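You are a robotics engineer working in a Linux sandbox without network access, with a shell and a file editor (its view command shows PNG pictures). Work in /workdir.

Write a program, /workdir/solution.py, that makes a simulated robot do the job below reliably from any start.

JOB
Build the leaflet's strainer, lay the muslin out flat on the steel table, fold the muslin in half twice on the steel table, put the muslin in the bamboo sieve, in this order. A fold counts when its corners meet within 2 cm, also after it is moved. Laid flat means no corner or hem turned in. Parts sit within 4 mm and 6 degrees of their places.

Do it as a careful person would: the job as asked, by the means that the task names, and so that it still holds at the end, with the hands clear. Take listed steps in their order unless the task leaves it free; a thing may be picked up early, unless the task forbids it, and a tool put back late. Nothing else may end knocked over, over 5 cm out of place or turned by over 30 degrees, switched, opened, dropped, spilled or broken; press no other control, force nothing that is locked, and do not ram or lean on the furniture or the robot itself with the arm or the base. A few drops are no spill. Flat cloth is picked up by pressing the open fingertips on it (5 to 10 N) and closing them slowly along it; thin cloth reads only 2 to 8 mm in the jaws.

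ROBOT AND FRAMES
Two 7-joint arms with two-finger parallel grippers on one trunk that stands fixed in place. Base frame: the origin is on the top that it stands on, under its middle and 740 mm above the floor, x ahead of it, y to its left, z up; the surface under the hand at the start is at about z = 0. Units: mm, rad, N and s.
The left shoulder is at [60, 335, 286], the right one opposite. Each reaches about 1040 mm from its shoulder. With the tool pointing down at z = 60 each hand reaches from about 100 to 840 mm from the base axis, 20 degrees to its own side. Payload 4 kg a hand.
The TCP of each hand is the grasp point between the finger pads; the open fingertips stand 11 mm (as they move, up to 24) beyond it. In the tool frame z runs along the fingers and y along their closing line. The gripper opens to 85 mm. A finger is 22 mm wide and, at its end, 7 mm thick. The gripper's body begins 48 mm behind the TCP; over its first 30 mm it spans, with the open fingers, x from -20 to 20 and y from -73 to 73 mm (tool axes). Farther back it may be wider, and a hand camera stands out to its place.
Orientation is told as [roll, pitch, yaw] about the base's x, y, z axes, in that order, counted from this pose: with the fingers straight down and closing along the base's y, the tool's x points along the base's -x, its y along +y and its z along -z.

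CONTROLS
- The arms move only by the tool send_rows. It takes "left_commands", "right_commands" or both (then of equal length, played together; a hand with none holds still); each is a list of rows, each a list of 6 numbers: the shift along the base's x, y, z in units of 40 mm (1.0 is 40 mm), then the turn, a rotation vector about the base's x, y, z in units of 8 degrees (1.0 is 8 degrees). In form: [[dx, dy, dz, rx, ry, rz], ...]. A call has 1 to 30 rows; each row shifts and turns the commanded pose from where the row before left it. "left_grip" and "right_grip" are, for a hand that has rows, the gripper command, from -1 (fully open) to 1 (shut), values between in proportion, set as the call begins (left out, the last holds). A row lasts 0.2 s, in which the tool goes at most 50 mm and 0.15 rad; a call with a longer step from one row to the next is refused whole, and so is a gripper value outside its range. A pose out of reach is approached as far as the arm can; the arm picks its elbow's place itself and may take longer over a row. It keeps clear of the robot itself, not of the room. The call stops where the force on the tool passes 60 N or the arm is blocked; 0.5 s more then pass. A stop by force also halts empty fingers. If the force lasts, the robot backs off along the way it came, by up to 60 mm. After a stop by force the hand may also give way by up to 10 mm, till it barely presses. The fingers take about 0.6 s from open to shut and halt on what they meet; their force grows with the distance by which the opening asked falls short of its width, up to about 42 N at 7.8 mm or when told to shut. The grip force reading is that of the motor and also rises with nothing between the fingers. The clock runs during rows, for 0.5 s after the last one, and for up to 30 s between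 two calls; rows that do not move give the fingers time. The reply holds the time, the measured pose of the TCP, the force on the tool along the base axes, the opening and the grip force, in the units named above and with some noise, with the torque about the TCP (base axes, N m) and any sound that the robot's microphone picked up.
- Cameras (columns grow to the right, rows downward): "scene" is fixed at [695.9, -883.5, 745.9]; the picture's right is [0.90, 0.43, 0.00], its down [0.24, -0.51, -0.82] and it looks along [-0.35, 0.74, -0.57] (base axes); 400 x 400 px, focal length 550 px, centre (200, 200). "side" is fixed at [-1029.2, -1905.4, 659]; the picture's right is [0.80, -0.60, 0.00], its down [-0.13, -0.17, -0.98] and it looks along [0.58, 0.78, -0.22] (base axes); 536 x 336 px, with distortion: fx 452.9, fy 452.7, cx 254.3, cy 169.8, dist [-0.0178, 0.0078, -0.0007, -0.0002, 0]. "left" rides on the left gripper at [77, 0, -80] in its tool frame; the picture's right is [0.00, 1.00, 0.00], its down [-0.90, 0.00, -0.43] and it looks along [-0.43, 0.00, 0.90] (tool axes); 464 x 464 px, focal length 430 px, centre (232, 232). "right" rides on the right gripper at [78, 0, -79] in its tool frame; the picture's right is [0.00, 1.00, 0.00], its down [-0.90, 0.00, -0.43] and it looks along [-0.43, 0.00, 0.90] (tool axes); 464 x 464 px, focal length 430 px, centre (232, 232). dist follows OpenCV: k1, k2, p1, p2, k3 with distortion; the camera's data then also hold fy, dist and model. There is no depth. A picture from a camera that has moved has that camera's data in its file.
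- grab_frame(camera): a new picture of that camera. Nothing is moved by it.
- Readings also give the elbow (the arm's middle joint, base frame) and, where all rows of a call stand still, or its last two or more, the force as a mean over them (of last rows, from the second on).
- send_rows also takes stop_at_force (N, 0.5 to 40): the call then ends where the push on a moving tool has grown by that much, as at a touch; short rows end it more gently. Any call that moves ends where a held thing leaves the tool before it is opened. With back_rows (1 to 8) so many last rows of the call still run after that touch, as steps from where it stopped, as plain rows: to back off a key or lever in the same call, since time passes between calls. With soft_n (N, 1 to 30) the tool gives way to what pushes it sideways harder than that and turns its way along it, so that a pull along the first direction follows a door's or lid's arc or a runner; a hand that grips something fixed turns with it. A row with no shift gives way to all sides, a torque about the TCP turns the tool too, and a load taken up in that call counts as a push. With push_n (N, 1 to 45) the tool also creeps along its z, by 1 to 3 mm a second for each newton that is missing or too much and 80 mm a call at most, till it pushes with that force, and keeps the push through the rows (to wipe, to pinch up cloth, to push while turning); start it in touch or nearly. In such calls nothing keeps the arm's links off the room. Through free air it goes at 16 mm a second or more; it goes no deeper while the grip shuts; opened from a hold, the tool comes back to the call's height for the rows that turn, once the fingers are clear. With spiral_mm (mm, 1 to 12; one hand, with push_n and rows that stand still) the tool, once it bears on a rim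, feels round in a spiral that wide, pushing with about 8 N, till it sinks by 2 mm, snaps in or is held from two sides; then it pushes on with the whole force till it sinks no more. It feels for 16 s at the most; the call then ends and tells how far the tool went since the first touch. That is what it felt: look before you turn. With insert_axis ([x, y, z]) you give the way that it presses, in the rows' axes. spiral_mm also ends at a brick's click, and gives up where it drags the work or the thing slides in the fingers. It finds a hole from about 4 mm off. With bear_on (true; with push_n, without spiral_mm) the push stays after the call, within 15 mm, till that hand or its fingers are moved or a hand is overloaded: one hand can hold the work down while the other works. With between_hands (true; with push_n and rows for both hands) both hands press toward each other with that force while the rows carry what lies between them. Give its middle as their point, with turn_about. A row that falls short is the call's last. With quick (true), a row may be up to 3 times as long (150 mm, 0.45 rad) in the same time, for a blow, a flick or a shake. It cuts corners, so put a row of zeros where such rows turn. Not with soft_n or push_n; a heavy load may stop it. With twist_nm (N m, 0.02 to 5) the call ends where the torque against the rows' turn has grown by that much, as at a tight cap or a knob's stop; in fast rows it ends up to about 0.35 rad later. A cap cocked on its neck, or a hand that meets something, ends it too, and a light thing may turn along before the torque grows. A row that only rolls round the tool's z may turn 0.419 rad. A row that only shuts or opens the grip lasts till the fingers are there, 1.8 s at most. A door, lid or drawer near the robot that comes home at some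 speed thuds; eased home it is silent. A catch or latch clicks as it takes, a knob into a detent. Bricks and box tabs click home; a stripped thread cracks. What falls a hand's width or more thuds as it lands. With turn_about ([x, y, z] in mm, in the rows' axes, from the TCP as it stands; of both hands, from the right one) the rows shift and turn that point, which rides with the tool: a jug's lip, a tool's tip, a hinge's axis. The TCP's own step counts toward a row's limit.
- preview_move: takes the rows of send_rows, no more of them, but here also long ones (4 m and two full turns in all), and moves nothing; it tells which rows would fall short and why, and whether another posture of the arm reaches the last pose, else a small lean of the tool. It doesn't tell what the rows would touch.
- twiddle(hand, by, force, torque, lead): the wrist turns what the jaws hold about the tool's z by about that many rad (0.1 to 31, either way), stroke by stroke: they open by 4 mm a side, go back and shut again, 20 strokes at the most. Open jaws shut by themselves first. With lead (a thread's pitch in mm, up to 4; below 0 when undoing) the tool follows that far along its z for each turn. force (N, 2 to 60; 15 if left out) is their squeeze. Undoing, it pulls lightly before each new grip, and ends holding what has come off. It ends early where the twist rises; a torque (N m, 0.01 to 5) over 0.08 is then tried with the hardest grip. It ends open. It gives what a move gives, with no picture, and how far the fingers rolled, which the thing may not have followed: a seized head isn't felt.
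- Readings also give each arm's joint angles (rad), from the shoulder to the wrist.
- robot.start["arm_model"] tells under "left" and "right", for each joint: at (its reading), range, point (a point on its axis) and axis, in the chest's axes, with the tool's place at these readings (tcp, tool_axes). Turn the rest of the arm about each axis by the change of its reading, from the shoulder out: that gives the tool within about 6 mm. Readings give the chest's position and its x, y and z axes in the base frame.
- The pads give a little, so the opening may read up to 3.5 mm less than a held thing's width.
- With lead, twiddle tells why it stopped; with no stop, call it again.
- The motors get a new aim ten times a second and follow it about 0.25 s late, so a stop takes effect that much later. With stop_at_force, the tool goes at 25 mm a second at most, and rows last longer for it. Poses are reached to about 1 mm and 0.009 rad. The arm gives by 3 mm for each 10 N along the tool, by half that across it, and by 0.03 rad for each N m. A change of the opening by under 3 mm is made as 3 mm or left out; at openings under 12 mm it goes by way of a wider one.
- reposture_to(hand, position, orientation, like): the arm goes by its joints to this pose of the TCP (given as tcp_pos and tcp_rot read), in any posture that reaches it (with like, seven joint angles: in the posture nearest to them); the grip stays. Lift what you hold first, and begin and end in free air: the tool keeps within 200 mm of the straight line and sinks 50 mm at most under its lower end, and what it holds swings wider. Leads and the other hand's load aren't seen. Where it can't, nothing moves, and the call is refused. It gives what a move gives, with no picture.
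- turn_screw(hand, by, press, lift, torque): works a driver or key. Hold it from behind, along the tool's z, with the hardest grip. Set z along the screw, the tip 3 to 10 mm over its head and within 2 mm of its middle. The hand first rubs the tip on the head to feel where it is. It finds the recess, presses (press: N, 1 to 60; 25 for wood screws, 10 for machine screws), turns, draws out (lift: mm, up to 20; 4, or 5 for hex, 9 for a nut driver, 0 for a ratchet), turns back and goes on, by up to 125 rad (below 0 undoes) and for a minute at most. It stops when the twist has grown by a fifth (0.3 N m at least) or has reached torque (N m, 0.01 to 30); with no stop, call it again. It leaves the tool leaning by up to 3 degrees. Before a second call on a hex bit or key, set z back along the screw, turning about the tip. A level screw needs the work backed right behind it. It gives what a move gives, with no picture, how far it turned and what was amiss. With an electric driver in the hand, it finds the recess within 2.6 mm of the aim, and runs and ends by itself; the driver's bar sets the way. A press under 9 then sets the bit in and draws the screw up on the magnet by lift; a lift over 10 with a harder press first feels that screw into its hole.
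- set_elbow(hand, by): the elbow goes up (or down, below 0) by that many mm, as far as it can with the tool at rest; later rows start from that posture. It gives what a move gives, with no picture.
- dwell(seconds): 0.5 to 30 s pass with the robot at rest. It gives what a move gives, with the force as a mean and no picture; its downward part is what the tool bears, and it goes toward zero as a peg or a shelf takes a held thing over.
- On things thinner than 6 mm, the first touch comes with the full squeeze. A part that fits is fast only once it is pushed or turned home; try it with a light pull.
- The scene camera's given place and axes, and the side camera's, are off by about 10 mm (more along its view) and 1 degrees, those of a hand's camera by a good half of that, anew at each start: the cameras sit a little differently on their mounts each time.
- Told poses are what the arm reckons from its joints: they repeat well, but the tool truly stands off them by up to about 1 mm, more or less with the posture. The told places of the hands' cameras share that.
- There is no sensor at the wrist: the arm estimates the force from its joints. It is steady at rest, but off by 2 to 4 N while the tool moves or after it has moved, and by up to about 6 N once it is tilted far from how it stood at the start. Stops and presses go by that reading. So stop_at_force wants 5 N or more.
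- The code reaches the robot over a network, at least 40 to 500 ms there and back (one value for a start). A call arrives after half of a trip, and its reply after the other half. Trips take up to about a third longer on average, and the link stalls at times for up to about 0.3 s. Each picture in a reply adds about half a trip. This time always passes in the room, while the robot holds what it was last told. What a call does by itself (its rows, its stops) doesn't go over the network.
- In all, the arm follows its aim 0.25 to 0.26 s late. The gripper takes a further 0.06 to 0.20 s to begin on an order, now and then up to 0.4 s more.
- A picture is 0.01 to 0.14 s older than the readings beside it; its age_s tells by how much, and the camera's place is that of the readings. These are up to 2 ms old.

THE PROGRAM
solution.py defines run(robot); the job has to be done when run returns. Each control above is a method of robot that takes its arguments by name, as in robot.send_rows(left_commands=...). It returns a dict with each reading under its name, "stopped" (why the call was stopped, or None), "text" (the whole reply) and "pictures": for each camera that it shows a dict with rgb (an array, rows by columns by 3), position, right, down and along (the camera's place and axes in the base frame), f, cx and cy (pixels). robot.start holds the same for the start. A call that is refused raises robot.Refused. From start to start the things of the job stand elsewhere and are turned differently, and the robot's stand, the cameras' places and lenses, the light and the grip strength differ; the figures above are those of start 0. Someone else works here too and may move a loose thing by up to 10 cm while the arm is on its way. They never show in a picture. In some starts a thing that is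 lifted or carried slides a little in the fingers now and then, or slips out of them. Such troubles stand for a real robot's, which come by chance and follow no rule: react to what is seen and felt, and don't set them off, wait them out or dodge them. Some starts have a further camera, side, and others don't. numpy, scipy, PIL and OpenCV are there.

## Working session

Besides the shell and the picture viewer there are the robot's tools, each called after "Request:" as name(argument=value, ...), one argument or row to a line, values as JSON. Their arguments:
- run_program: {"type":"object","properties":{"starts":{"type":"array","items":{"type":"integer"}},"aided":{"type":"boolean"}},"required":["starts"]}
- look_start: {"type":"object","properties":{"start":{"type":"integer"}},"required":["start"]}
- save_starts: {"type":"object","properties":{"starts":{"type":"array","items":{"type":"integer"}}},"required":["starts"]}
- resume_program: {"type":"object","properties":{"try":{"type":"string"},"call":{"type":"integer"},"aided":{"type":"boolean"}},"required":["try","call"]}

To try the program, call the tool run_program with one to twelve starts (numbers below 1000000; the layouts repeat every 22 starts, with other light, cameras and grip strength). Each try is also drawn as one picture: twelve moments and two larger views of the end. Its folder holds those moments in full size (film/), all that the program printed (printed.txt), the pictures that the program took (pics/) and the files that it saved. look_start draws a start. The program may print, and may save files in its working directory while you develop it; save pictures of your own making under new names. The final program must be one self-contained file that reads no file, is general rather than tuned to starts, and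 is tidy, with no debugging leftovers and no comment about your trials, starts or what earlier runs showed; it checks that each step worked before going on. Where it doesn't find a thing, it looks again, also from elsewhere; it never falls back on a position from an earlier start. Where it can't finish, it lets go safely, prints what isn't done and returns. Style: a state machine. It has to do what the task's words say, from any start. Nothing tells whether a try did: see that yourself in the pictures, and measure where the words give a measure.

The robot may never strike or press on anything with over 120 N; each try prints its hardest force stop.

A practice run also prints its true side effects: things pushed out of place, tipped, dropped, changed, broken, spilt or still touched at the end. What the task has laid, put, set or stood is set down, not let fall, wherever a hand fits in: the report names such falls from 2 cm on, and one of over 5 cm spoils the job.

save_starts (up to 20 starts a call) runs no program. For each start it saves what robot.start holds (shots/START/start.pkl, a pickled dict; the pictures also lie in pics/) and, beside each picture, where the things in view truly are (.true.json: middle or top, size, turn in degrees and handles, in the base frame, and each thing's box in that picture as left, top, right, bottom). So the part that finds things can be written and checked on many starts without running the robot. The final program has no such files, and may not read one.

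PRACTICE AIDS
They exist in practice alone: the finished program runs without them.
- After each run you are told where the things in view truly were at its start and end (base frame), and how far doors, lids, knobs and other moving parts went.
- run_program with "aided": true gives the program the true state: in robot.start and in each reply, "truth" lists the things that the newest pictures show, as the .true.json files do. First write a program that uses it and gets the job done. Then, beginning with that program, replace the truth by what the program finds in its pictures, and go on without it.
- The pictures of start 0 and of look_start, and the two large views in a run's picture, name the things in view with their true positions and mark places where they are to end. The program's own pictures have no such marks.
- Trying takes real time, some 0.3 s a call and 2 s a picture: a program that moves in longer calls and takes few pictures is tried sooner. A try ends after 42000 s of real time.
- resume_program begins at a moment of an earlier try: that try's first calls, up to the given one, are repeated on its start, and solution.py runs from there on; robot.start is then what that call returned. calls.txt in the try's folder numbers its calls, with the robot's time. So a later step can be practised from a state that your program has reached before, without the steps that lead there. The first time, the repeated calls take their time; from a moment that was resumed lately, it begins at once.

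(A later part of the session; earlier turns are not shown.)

View /workdir/tmp/v.png

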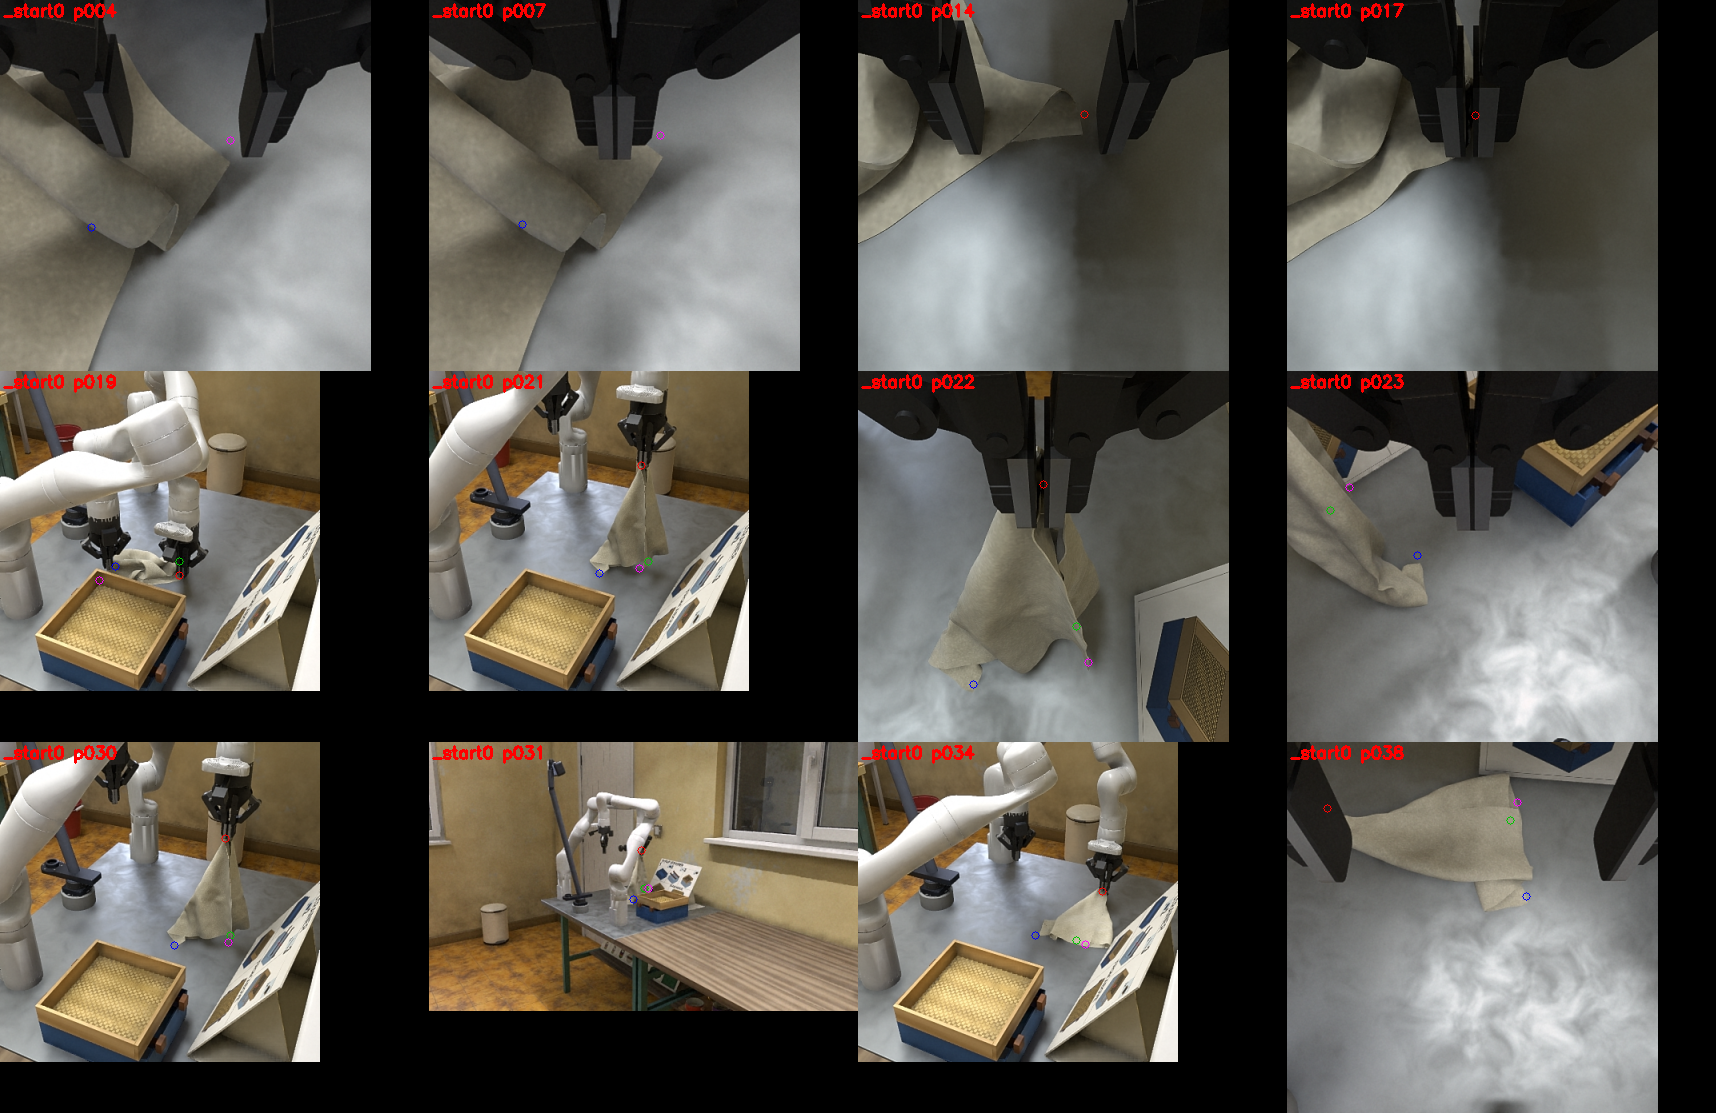

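```bash
cd /workdir && ls && ls src tools && wc -l src/* && cat src/10_geometry.py src/20_vision.py
```

```text
log.txt
parts
pics
runs
shots
solution.py
src
start0
tmp
tools
src:
10_geometry.py
20_vision.py
40_motion.py
50_strainer.py
shim.py
x_build.py

tools:
col.py
grip.py
lg.sh
lib.py
mk.sh
mont.py
pk.py
summ.py
t2.py
t3.py
t_plan.py
t_rigid.py
   99 src/10_geometry.py
  293 src/20_vision.py
  231 src/40_motion.py
  240 src/50_strainer.py
   27 src/shim.py
   15 src/x_build.py
  905 total
"""Builds the strainer, spreads the muslin, folds it twice and lays it in the sieve.

Lengths are in mm and angles in degrees, in the base frame. A pose is an array
[x, y, z, yaw, pitch, roll]; for a thing, x, y, z is the middle of its underside.
"""
import itertools
from dataclasses import dataclass, field
from functools import cached_property
from typing import Callable

import cv2
import numpy as np
from scipy.optimize import least_squares
from scipy.spatial.transform import Rotation

HANDS = ("left", "right")
OTHER = {"left": "right", "right": "left"}
SIDE = {"left": 1, "right": -1}


class Setback(Exception):
    """A step did not work, but may be tried again."""


# ---------------------------------------------------------------- geometry

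def pose(x=0.0, y=0.0, z=0.0, yaw=0.0, pitch=0.0, roll=0.0):
    return np.array([x, y, z, yaw, pitch, roll], float)


def axes_of(p):
    """The rotation matrix of a pose."""
    (cy, cp, cr), (sy, sp, sr) = np.cos(np.radians(p[3:])), np.sin(np.radians(p[3:]))
    return np.array([[cy * cp, cy * sp * sr - sy * cr, cy * sp * cr + sy * sr],
                     [sy * cp, sy * sp * sr + cy * cr, sy * sp * cr - cy * sr],
                     [-sp, cp * sr, cp * cr]])


def to_base(p, points):
    return np.asarray(points, float) @ axes_of(p).T + p[:3]


def to_local(p, points):
    return (np.asarray(points, float) - p[:3]) @ axes_of(p)


def pose_from(place, axes, yaw_near):
    roll, pitch, yaw = Rotation.from_matrix(axes).as_euler("xyz", degrees=True)
    return pose(*place, yaw_near + wrap(yaw - yaw_near), pitch, roll)


def placed(frame, local):
    """A pose that is given in this frame, in the base frame."""
    return pose_from(to_base(frame, local[:3]), axes_of(frame) @ axes_of(local), frame[3] + local[3])


def seen_from(frame, p):
    """A pose that is given in the base frame, in this frame."""
    return pose_from(to_local(frame, p[:3]), axes_of(frame).T @ axes_of(p), p[3] - frame[3])


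def wrap(angle, period=360.0):
    return (angle + period / 2) % period - period / 2


def length(v):
    return np.linalg.norm(v, axis=-1)


def unit(v):
    v = np.asarray(v, float)
    return v / (length(v)[..., None] + 1e-9)


def heading(v):
    return np.degrees(np.arctan2(v[1], v[0]))


def direction(angle):
    return np.array([np.cos(np.radians(angle)), np.sin(np.radians(angle))])


def across(v):
    """A vector of the plane, turned a quarter to the left."""
    return np.stack([-v[..., 1], v[..., 0]], axis=-1)


def at_height(points, z):
    points = np.asarray(points, float)[..., :2]
    return np.concatenate([points, np.broadcast_to(z, points.shape[:-1])[..., None]], axis=-1)


def box_corners(box):
    return np.array(list(itertools.product(*box)), float)


def between(a, b, count):
    """So many evenly spaced poses after a, up to b."""
    return a + np.outer(np.arange(1, count + 1) / count, b - a)


# ---------------------------------------------------------------- pictures

@dataclass(frozen=True)
class Grid:
    """A map of the table top: rows run along x, columns along y."""
    low: tuple
    high: tuple
    cell: float

    @cached_property
    def points(self):
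        spans = [np.arange(a, b, self.cell) for a, b in zip(self.low, self.high)]
        return np.stack(np.meshgrid(*spans, indexing="ij"), axis=-1)

    def pixel(self, points):
        return ((np.asarray(points)[..., :2] - self.low) / self.cell)[..., ::-1]

    def place(self, pixels):
        return np.asarray(pixels)[..., ::-1] * self.cell + self.low


ROOM = Grid((-100, -620), (800, 700), 3.0)


def sample(image, pixels):
    """The image's values at an array (n, m, 2) of pixels, and 0 outside it."""
    pixels = np.clip(pixels, -1e4, 1e4).astype(np.float32)
    return cv2.remap(image.astype(np.float32), pixels[..., 0], pixels[..., 1], cv2.INTER_LINEAR)


class View:
    """A hand camera's picture. `mount` is that camera's error: a shift and a small turn."""

    def __init__(self, picture, hand, mount):
        self.hand, self.mount = hand, mount
        self.rgb = np.asarray(picture["rgb"], np.float32)
        self.told_place = np.array(picture["position"], float)
        self.told_axes = np.array([picture["right"], picture["down"], picture["along"]], float).T
        self.focal, self.centre = picture["f"], np.array([picture["cx"], picture["cy"]]) - 0.5
        self.clear = np.zeros(self.rgb.shape[:2], np.uint8)
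        self.clear[2:-2, 2:-2] = 1

    def camera(self, mount=None):
        mount = self.mount if mount is None else mount
        return self.told_place + self.told_axes @ mount[:3], self.told_axes @ axes_of(mount)

    def project(self, points, mount=None):
        place, axes = self.camera(mount)
        local = (np.asarray(points) - place) @ axes
        return self.centre + self.focal * local[..., :2] / np.maximum(local[..., 2:], 1.0)

    def rays(self, pixels):
        return unit(at_height((np.asarray(pixels) - self.centre) / self.focal, 1.0) @ self.camera()[1].T)

    def hide(self, points):
        """Leaves out what a solid with these corners covers."""
        place, axes = self.camera()
        ahead = points[(points - place) @ axes[:, 2] > 15]
        if len(ahead) > 2:
            cv2.fillConvexPoly(self.clear, cv2.convexHull(self.project(ahead).astype(np.int32)), 0)

    def from_above(self, image, grid, z):
        """The image laid on the plane at height z, and where on it the camera has a clear view."""
        pixels = self.project(at_height(grid.points, z))
        seen = sample(self.clear, pixels) > 0.99
        return sample(image, pixels) * seen, seen

    @cached_property
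    def balanced(self):
        """The picture, coloured so that the steel is grey."""
        logs = np.log(cv2.GaussianBlur(self.rgb, (0, 0), 1.0) + 1)
        red, yellow = logs[..., 0] - logs[..., 1], logs[..., 1] - logs[..., 2]
        grey = (self.clear > 0) & (logs[..., 1] > 4) & (self.rgb.max(axis=2) < 245)
        counts, reds, yellows = np.histogram2d(red[grey], yellow[grey], 50, [(-0.2, 0.14), (-0.26, 0.14)])
        i, j = np.unravel_index(cv2.GaussianBlur(counts, (0, 0), 2).argmax(), counts.shape)
        return self.rgb * np.exp([-reds[i:i + 2].mean(), 0, yellows[j:j + 2].mean()]).astype(np.float32)

    @cached_property
    def tint(self):
        """How much redder and how much yellower each pixel is than the steel."""
        r, g, b = cv2.split(np.log(cv2.GaussianBlur(self.balanced, (0, 0), 0.8) + 8))
        return r - g, g - b

    @cached_property
    def warmth(self):
        """Red against blue, little changed by shade."""
        r, _, b = cv2.split(cv2.GaussianBlur(self.balanced, (0, 0), 0.6))
        return (r - b) / (r + b + 250)


def finger_boxes(opening):
    """The room that the two fingers take, in the hand's frame."""
    inner, outer = opening / 2 - 3, opening / 2 + 45
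    return [((-15, 15), (inner * side, outer * side), (opening / 7 - 27, 45)) for side in (-1, 1)]


# ---------------------------------------------------------------- rigid parts

@dataclass(frozen=True)
class Shape:
    name: str
    boxes: tuple               # each as its spans along x, y and z
    period: float              # the turn after which it looks the same
    warm: int = 1              # 1 where it is redder than the steel, -1 where it is bluer
    coloured: Callable = None  # tells from a pixel's tint whether it may be of this part

    @cached_property
    def size(self):
        return np.ptp(np.vstack([box_corners(box) for box in self.boxes]), axis=0)


PAN = Shape("pan", (((-120, 120), (-95, 95), (0, 75)),), 180, -1,
            lambda red, yellow: red + yellow < -0.35)
SIEVE = Shape("sieve", (((-108, 108), (-108, 108), (0, 42)),), 90, 1,
              lambda red, yellow: (red > 0.08) & (red < 0.4) & (yellow > 0.27) & (yellow > red))
BATTEN = Shape("batten", (((-121, 121), (-7.5, 7.5), (0.5, 17)), ((121, 133.5), (-11.5, 11.5), (0.5, 25)),
                          ((-133.5, -121), (-11.5, 11.5), (0.5, 25))), 180, 1,
               lambda red, yellow: (red > 0.2) & (yellow < red + 0.06))
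LEAFLET = Shape("leaflet", (((0, 8), (-210, 210), (0, 297)), ((0, 165), (-160, 160), (90, 200))), 360)
LEAFLET_LEAN = 26

ON_A_TOP = pose(300, 300, 0.01, 60, 0.01, 0.01)     # how far a fit may change each part of a pose
ANYHOW = pose(30, 30, 10, 15, 5, 0.01)
MOUNT_PLAY = pose(6, 6, 8, 0.7, 0.7, 0.7)


@dataclass(eq=False)
class Thing:
    shape: Shape
    pose: np.ndarray
    play: np.ndarray = field(default_factory=ON_A_TOP.copy)
    seen: float = 0.0   # how much of its outline was in view: 1 is once round
    match: float = 0.0  # the share of that which lay on an edge in the picture

    @property
    def found(self):
        return self.seen > 0.45 and self.match > 0.6

    def solids(self, margin=0.0):
        return [to_base(self.pose, box_corners(np.array(box) + [-margin, margin])) for box in self.shape.boxes]


def outline_points(thing, view):
    """Points of the thing's silhouette in its own frame, and their outward normals in the picture."""
    corners = [box_corners(box) for box in thing.shape.boxes]
    pixels = [view.project(to_base(thing.pose, c)).astype(np.float32) for c in corners]
    hulls = [cv2.convexHull(p, returnPoints=False)[:, 0] for p in pixels]
    points, normals = [], []
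    for k, hull in enumerate(hulls):
        others = [pixels[j][hulls[j]] for j in range(len(hulls)) if j != k]
        for a, b in zip(hull, np.roll(hull, -1)):
            edge = corners[k][b] - corners[k][a]
            count = int(min(length(edge) / 3, length(pixels[k][b] - pixels[k][a]) / 2.5))
            along = corners[k][a] + np.outer((np.arange(count) + 1) / (count + 1), edge)
            normal = -across(unit(pixels[k][b] - pixels[k][a]))
            for point, pixel in zip(along, view.project(to_base(thing.pose, along))):
                if all(cv2.pointPolygonTest(other, tuple(pixel), True) < -2 for other in others):
                    points.append(point)
                    normals.append(normal)
    return np.reshape(points, (-1, 3)), np.reshape(normals, (-1, 2))


def find_edges(thing, view, reach):
    """Pairs the silhouette's points with the colour edges found within `reach` pixels of them."""
    points, normals = outline_points(thing, view)
    if not len(points):
        return points, normals, normals, 0.0, 0.0
    steps = np.arange(-reach - 1, reach + 1.01, 0.25)
    places = to_base(thing.pose, points)
    pixels = view.project(places)
    strides = normals * np.maximum(1, 330 / length(places - view.told_place))[:, None]
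    lines = pixels[:, None] + steps[:, None] * strides[:, None]
    visible = sample(view.clear, lines).min(axis=1) > 0.99
    profile = sample(view.warmth, lines) * thing.shape.warm
    drop = profile[:, :-8] - profile[:, 8:]
    peak = (drop * (1 - 0.4 * np.abs(steps[4:-4]) / reach)).argmax(axis=1)
    height = drop[np.arange(len(drop)), peak]
    near = np.abs(np.arange(drop.shape[1]) - peak[:, None]) <= 8
    weights = np.maximum(drop - 0.5 * height[:, None], 0) * near + 1e-12
    offsets = weights @ steps[4:-4] / weights.sum(axis=1)
    good = visible & (height > 0.014)
    found = pixels + offsets[:, None] * strides
    return points[good], normals[good], found[good], visible.mean(), (good & (np.abs(offsets) < 1.6)).mean()


def fit(things, views, reaches=(14, 7, 4, 3), calibrate=False):
    """Moves the things, and with `calibrate` the cameras' mounts too, till the outlines fit the pictures."""
    mounts = {view.hand: view.mount for view in views} if calibrate else {}
    unknowns = [thing.pose for thing in things] + list(mounts.values())
    first = np.array([thing.pose for thing in things] + [pose() for _ in mounts])
    play = np.array([thing.play for thing in things] + [MOUNT_PLAY for _ in mounts])

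    def misfit(change, edges, reach):
        values = first + change.reshape(-1, 6) * play
        mount_of = dict(zip(mounts, values[len(things):]))
        errors = np.concatenate([
            ((view.project(to_base(values[k], points), mount_of.get(view.hand)) - found) * normals).sum(axis=1)
            for k, view, (points, normals, found, _, _) in edges])
        return np.concatenate([errors / (1 + (4 * errors / reach) ** 2) ** 0.35, 2 * change])

    for reach in reaches:
        edges = [(k, view, find_edges(thing, view, reach)) for k, thing in enumerate(things) for view in views]
        change = least_squares(misfit, ((unknowns - first) / play).ravel(), args=(edges, reach),
                               x_scale="jac", max_nfev=12).x
        for unknown, value in zip(unknowns, first + change.reshape(-1, 6) * play):
            unknown[:] = value
    for thing in things:
        seen, hit = np.sum([find_edges(thing, view, 3)[3:] for view in views], axis=0)
        thing.seen, thing.match = seen, hit / (seen + 1e-9)


def candidates(shape, views, z=0.0, count=3):
    """The likeliest places, by colour and size, of a part that stands at height z."""
    votes, seen = np.zeros((2,) + ROOM.points.shape[:2], np.float32)
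    for view in views:
        colour, clear = view.from_above(shape.coloured(*view.tint), ROOM, z + shape.boxes[0][2][1])
        votes += (2 * colour - 1) * clear
        seen += clear
    votes /= np.maximum(seen, 1)
    half = np.array([shape.size[0], np.ptp(shape.boxes[0][1])]) / 2
    offsets = Grid((-180, -180), (181, 181), ROOM.cell).points
    yaws, scores = np.arange(0, shape.period, 3.0), []
    for yaw in yaws:
        beyond = (np.abs(offsets @ axes_of(pose(yaw=yaw))[:2, :2]) - half).max(axis=-1)
        inside, rim = (beyond < 0) & (beyond > -30), (beyond > 5) & (beyond < 20)
        scores.append(cv2.filter2D(votes, -1, (inside / inside.sum() - rim / rim.sum()) / 2,
                                   borderType=cv2.BORDER_CONSTANT))
    best, turn, things = np.max(scores, axis=0), np.argmax(scores, axis=0), []
    while len(things) < count and best.max() > 0.35:
        cell = np.unravel_index(best.argmax(), best.shape)
        things.append(Thing(shape, pose(*ROOM.points[cell], z, yaws[turn[cell]])))
        local = to_local(things[-1].pose, at_height(ROOM.points, z))[..., :2]
        best[(np.abs(local) < half * [1.5, 1] + 14).all(axis=-1)] = 0
    return things


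def find(shape, views, z=0.0, play=ON_A_TOP):
    """All parts of this shape that the views show standing at height z."""
    things = []
    for thing in candidates(shape, views, z):
        thing.play = play
        fit([thing], views)
        if thing.found and all(length((thing.pose - other.pose)[:2]) > 15 for other in things):
            things.append(thing)
    return things


# ---------------------------------------------------------------- the room

def pale(red, yellow):
    return (np.abs(red) < 0.12) & (np.abs(yellow) < 0.22)


# Rows across the leaflet's lower drawings: how far up its face, from where to where, and the colour.
LEAFLET_PRINT = (
    (10, -200, 200, pale), (22, -148, -52, SIEVE.coloured), (25, 110, 200, pale), (44, 85, 148, PAN.coloured),
    (70, -205, -162, pale), (70, -148, -52, SIEVE.coloured), (70, -40, 30, pale), (70, 70, 135, SIEVE.coloured),
    (90, 42, 162, SIEVE.coloured), (90, 170, 205, pale), (114, -148, -52, SIEVE.coloured),
    (114, 65, 130, SIEVE.coloured), (134, 10, 200, pale))


def mapped(views, coloured, z=0.0):
    """For each place at height z, the share of the views of it that show this colour."""
    maps = [view.from_above(coloured(*view.tint), ROOM, z) for view in views]
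    return sum(colour for colour, _ in maps) / np.maximum(sum(np.float32(seen) for _, seen in maps), 1)


def find_leaflet(views):
    """The leaflet, by its drawings."""
    maps = [mapped(views, coloured, up * np.cos(np.radians(LEAFLET_LEAN))) for up, _, _, coloured in LEAFLET_PRINT]
    offsets = Grid((-240, -240), (241, 241), ROOM.cell)
    best, leaflet = 0.7 * len(maps), None
    for yaw in np.arange(-30, 30.1, 1.5):
        face, score = pose(yaw=yaw, pitch=LEAFLET_LEAN), 0.0
        for colour, (up, start, end, _) in zip(maps, LEAFLET_PRINT):
            a, b = np.round(offsets.pixel(to_base(face, [[0, start, up], [0, end, up]]))).astype(int)
            row = cv2.line(np.zeros(offsets.points.shape[:2], np.float32), a, b, 1.0)
            score = score + cv2.filter2D(colour, -1, row / row.sum(), borderType=cv2.BORDER_CONSTANT)
        score = cv2.GaussianBlur(score, (0, 0), 1)
        if score.max() > best:
            face[:2] = ROOM.points[np.unravel_index(score.argmax(), score.shape)]
            best, leaflet = score.max(), Thing(LEAFLET, face)
    return leaflet


def find_table(views):
    """The steel top's far edge (x), and its right and its left edge (y)."""
    steel = mapped(views, lambda red, yellow: (np.abs(red) < 0.07) & (np.abs(yellow) < 0.24)) > 0.4
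    steel = cv2.morphologyEx(steel.astype(np.uint8), cv2.MORPH_OPEN, np.ones((6, 6), np.uint8))
    xs, ys = ROOM.points[steel.sum(axis=1) > 25, 0, 0], ROOM.points[0, steel.sum(axis=0) > 25, 1]
    return (xs.max(), ys.min(), ys.max()) if len(xs) and len(ys) else None
```

```bash
cd /workdir && cat src/40_motion.py
```

```text
# ---------------------------------------------------------------- room and reach

SHOULDER = {hand: np.array([60.0, 335.0 * SIDE[hand], 286.0]) for hand in HANDS}
UPPER_ARM, FOREARM, HAND_LENGTH = 421, 314, 310
WIDE_OPEN = 85
PARKED = {"left": pose(400, 420, 320, 150), "right": pose(400, -440, 320, 210)}


def hand_balls(p, opening):
    """Balls (x, y, z, radius) that fill a hand, its camera and its wrist."""
    finger = opening / 2
    balls = [(-78, 0, 100, 20), (45, 0, 105, 24), (0, 0, 125, 40), (0, 0, 175, 38), (0, 0, 225, 38),
             (0, 0, 275, 48), (0, 0, 310, 55)]
    for side in (-1, 1):
        balls += [(-55, 28 * side, 155, 26), (0, 48 * side, 72, 22), (0, (finger + 18) * side, 32, 17),
                  (0, (finger + 2) * side, -6, 10)]
    balls = np.array(balls, float)
    return np.column_stack([to_base(p, balls[:, :3]), balls[:, 3]])


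def gap(balls, others):
    return (length(balls[:, None, :3] - others[:, :3]) - balls[:, None, 3] - others[:, 3]).min()


def wrist_of(hand, p):
    """Where the wrist is, from the shoulder."""
    return to_base(p, [0, 0, HAND_LENGTH]) - SHOULDER[hand]


def unwound(hand, p):
    """The pose with its yaw counted within the one turn that the wrist can make."""
    bearing = heading(wrist_of(hand, p))
    return pose(*p[:3], bearing + (p[3] - bearing) % 360, *p[4:])


def strain(hand, p):
    """0 where the arm takes this pose with ease, 1 or more at its limits."""
    wrist = wrist_of(hand, p)
    reach, out = length(wrist), length(wrist[:2])
    bend = np.clip((FOREARM ** 2 + reach ** 2 - UPPER_ARM ** 2) / (2 * FOREARM * reach), -1, 1)
    slope = np.arctan2(wrist[2], out) - np.arccos(bend)
    forearm = np.append(unit(wrist[:2]) * np.cos(slope), np.sin(slope))
    kink = np.degrees(np.arccos(np.clip(-forearm @ axes_of(p)[:, 2], -1, 1)))
    twist = abs(p[3] - heading(wrist) - 180)
    return max(0.0, (300 - reach) / 45, (reach - 680) / 42, (270 - out) / 110, (kink - 95) / 20,
               (twist - 140) / 30, (abs(heading(wrist)) - 80) / 30)


class Room:
    """What the hands have to keep clear of."""

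    POSTS = ((0, 0, 62, 120), (0, 0, 35, 800), (60, 330, 50, 340), (60, -330, 50, 340))  # x, y, radius, height

    def __init__(self):
        self.wall, self.right_edge, self.left_edge = np.inf, -np.inf, np.inf
        self.things = []

    def distances(self, points, ignore=()):
        """From each point to the nearest obstacle other than the table top."""
        nearest = self.wall - points[:, 0]
        for x, y, radius, height in self.POSTS:
            nearest = np.minimum(nearest, np.maximum(length(points[:, :2] - [x, y]) - radius, points[:, 2] - height))
        for thing in self.things:
            if thing not in ignore:
                local = to_local(thing.pose, points)
                for low, high in np.transpose(thing.shape.boxes, (0, 2, 1)):
                    beyond = np.maximum(low - local, local - high)
                    nearest = np.minimum(nearest, length(np.maximum(beyond, 0)) + np.minimum(beyond.max(axis=1), 0))
        return nearest

    def clearance(self, balls, ignore=()):
        return (self.distances(balls[:, :3], ignore) - balls[:, 3]).min()


def eye_pose(target, distance, yaw, tilt=0.0):
    """The hand's pose in which its camera looks at the target, so far tilted from straight down."""
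    p = pose(yaw=yaw, pitch=25.5 - tilt)
    p[:3] = to_base(pose(*target, yaw, -tilt), [0, 0, distance]) - axes_of(p) @ [-77, 0, 80]
    return p


# ---------------------------------------------------------------- the arms

class Slipped(Setback):
    """What a hand held has left it."""


class Arms:
    def __init__(self, robot, room):
        self.robot, self.room = robot, room
        self.readings = robot.start
        self.mounts = {hand: pose() for hand in HANDS}
        self.last_yaw = {hand: 180.0 for hand in HANDS}

    def pose(self, hand):
        roll, pitch, yaw = np.degrees(self.readings[hand + "_tcp_rot"])
        yaw = self.last_yaw[hand] + wrap(yaw - self.last_yaw[hand])
        return pose(*self.readings[hand + "_tcp_pos"], yaw, pitch, roll)

    def opening(self, hand):
        return self.readings[hand + "_gripper_width"]

    def force(self, hand):
        return np.array(self.readings[hand + "_contact_force"], float)

    def balls(self, hand):
        return hand_balls(self.pose(hand), self.opening(hand))

    def play(self, paths, grips=None, **options):
        """Takes the hands through their poses, one a row. Tells whether a touch ended it early."""
        rows = {}
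        for hand, path in paths.items():
            path = np.vstack([self.pose(hand), path])
            turns = Rotation.from_matrix([axes_of(b) @ axes_of(a).T for a, b in zip(path, path[1:])])
            rows[hand] = np.hstack([np.diff(path[:, :3], axis=0) / 40, turns.as_rotvec(degrees=True) / 8])
        options.update({hand + "_grip": 1 - 2 * opening / WIDE_OPEN for hand, opening in (grips or {}).items()})
        for first in range(0, max(map(len, rows.values())), 30):
            commands = {hand + "_commands": rows[hand][first:first + 30].tolist() for hand in rows}
            self.readings = self.robot.send_rows(**commands, **options)
            self.last_yaw.update({hand: path[first:first + 30][-1][3] for hand, path in paths.items()})
            stopped = self.readings["stopped"]
            if stopped:
                self.last_yaw.update({hand: unwound(hand, self.pose(hand))[3] for hand in paths})
                if "left the tool" in stopped:
                    raise Slipped(stopped)
                if "stop_at_force" not in options:
                    raise Setback(stopped)
                return True
        return False

    def move(self, routes, step=45.0, grips=None, rest=1, **options):
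        """Moves each hand in straight lines through its pose or poses, `step` mm a row."""
        routes = {hand: np.vstack([self.pose(hand), route]) for hand, route in routes.items()}
        paths = {hand: [] for hand in routes}
        for k in range(1, max(map(len, routes.values()))):
            legs = {hand: route[[min(k - 1, len(route) - 1), min(k, len(route) - 1)]] for hand, route in routes.items()}
            count = max(max(length((b - a)[:3]) / step, length((b - a)[3:]) / 7.5) for a, b in legs.values())
            for hand, (a, b) in legs.items():
                paths[hand].extend(between(a, b, int(count) + 1))
        return self.play({hand: path + path[-1:] * rest for hand, path in paths.items()}, grips, **options)

    def shift(self, hands, by, **options):
        return self.move({hand: self.pose(hand) + pose(*by) for hand in hands}, **options)

    def grip(self, hands, opening, **options):
        self.shift(hands, (0, 0, 0), grips={hand: opening for hand in hands}, **{"rest": 0, **options})

    def route(self, hand, start, goal, load=None, ignore=()):
        """The shortest of some simple routes that keeps the hand, and the balls of its load, clear."""
        other = self.balls(OTHER[hand])

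        def trouble(p):
            balls = hand_balls(p, self.opening(hand))
            if load is not None:
                balls = np.vstack([balls, np.column_stack([to_base(p, load[:, :3]), load[:, 3]])])
            return np.array([15 - self.room.clearance(balls, ignore), 15 - gap(balls, other),
                             30 * (strain(hand, p) - 0.9)])

        def routes():
            yield [goal]
            for rise, back, far, turned in itertools.product((0, 70, 150), (0, 70, -70, 140, 220), (0.5, 0.15, 0.85),
                                                             (0.5, 0, 1)):
                up, over, middle = start.copy(), goal.copy(), start + far * (goal - start) - pose(back)
                up[2] = over[2] = middle[2] = max(start[2], goal[2]) + rise
                middle[3:] = (start + turned * (goal - start))[3:]
                yield [up, middle, over, goal]

        at_ends = np.maximum(np.maximum(trouble(start), trouble(goal)), 0)
        for slack in (1, 8):
            for route in routes():
                poses = np.vstack([between(a, b, int(length(b - a) / 20) + 1) for a, b in zip([start] + route, route)])
                if all((trouble(p) < at_ends + slack).all() for p in itertools.chain(poses[::5], poses)):
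                    return route
        raise Setback(f"no clear way for the {hand} hand")

    def travel(self, goals, opening=None):
        """Takes empty hands through free air."""
        grips = None if opening is None else {hand: opening for hand in goals}
        self.move({hand: self.route(hand, self.pose(hand), goal) for hand, goal in goals.items()}, grips=grips, rest=2)
        for hand, goal in goals.items():
            awry = abs(self.readings[hand + "_joint angles"][2]) > 0.9 or length(self.pose(hand) - goal) > 8
            balls = self.balls(hand)
            if awry and goal[2] > 200 and min(self.room.clearance(balls), gap(balls, self.balls(OTHER[hand]))) > 90:
                self.reposture(hand, goal)
        self.check_arrival(goals)

    def check_arrival(self, goals):
        for hand, goal in goals.items():
            if length(self.pose(hand) - goal) > 8:
                raise Setback(f"the {hand} hand fell short of its place")

    def reposture(self, hand, p):
        """Goes to a pose in free air, with the elbow up and the wrist unwound."""
        bearing = heading(wrist_of(hand, p))
        like = [-SIDE[hand] * np.radians(bearing), 0.2, 0, 1.6, 0, 1.3, -SIDE[hand] * np.radians(p[3] - bearing - 180)]
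        self.readings = self.robot.reposture_to(hand=hand, position=p[:3].tolist(), like=[float(v) for v in like],
                                                orientation=np.radians(wrap(p[:2:-1])).tolist())
        self.last_yaw[hand] = p[3]

    def park(self, *hands):
        away = {hand: PARKED[hand] for hand in hands if length(self.pose(hand) - PARKED[hand]) > 8}
        if away:
            self.travel(away)

    def viewpoint(self, hand, target, distance, yaws=range(0, 360, 30), tilts=(0, 12, 25)):
        """The easiest of these poses for looking at the target. The first of the tilts is preferred."""
        def cost(p):
            balls = hand_balls(p, WIDE_OPEN)
            tight = max(0, 30 - self.room.clearance(balls), 50 - gap(balls, self.balls(OTHER[hand])))
            return (3 * strain(hand, p) ** 2 + tight / 10 + abs(p[3] - self.pose(hand)[3]) / 400
                    + abs(p[4] - poses[0][4]) / 60)

        poses = [unwound(hand, eye_pose(target, distance, yaw, tilt)) for tilt in tilts for yaw in yaws]
        return min(poses, key=cost)

    def look(self, hand):
        view = View(self.robot.grab_frame(camera=hand)["pictures"][hand], hand, self.mounts[hand])
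        for box in finger_boxes(self.opening(hand)):
            view.hide(to_base(self.pose(hand), box_corners(box)))
        for *centre, radius in self.balls(OTHER[hand]):
            view.hide(centre + box_corners([(-radius, radius)] * 3) @ view.told_axes.T)
        return view

    def look_from(self, viewpoints):
        self.travel(viewpoints, WIDE_OPEN)
        return [self.look(hand) for hand in viewpoints]

    def look_at(self, hand, *where, **how):
        return self.look_from({hand: self.viewpoint(hand, *where, **how)})[0]
```

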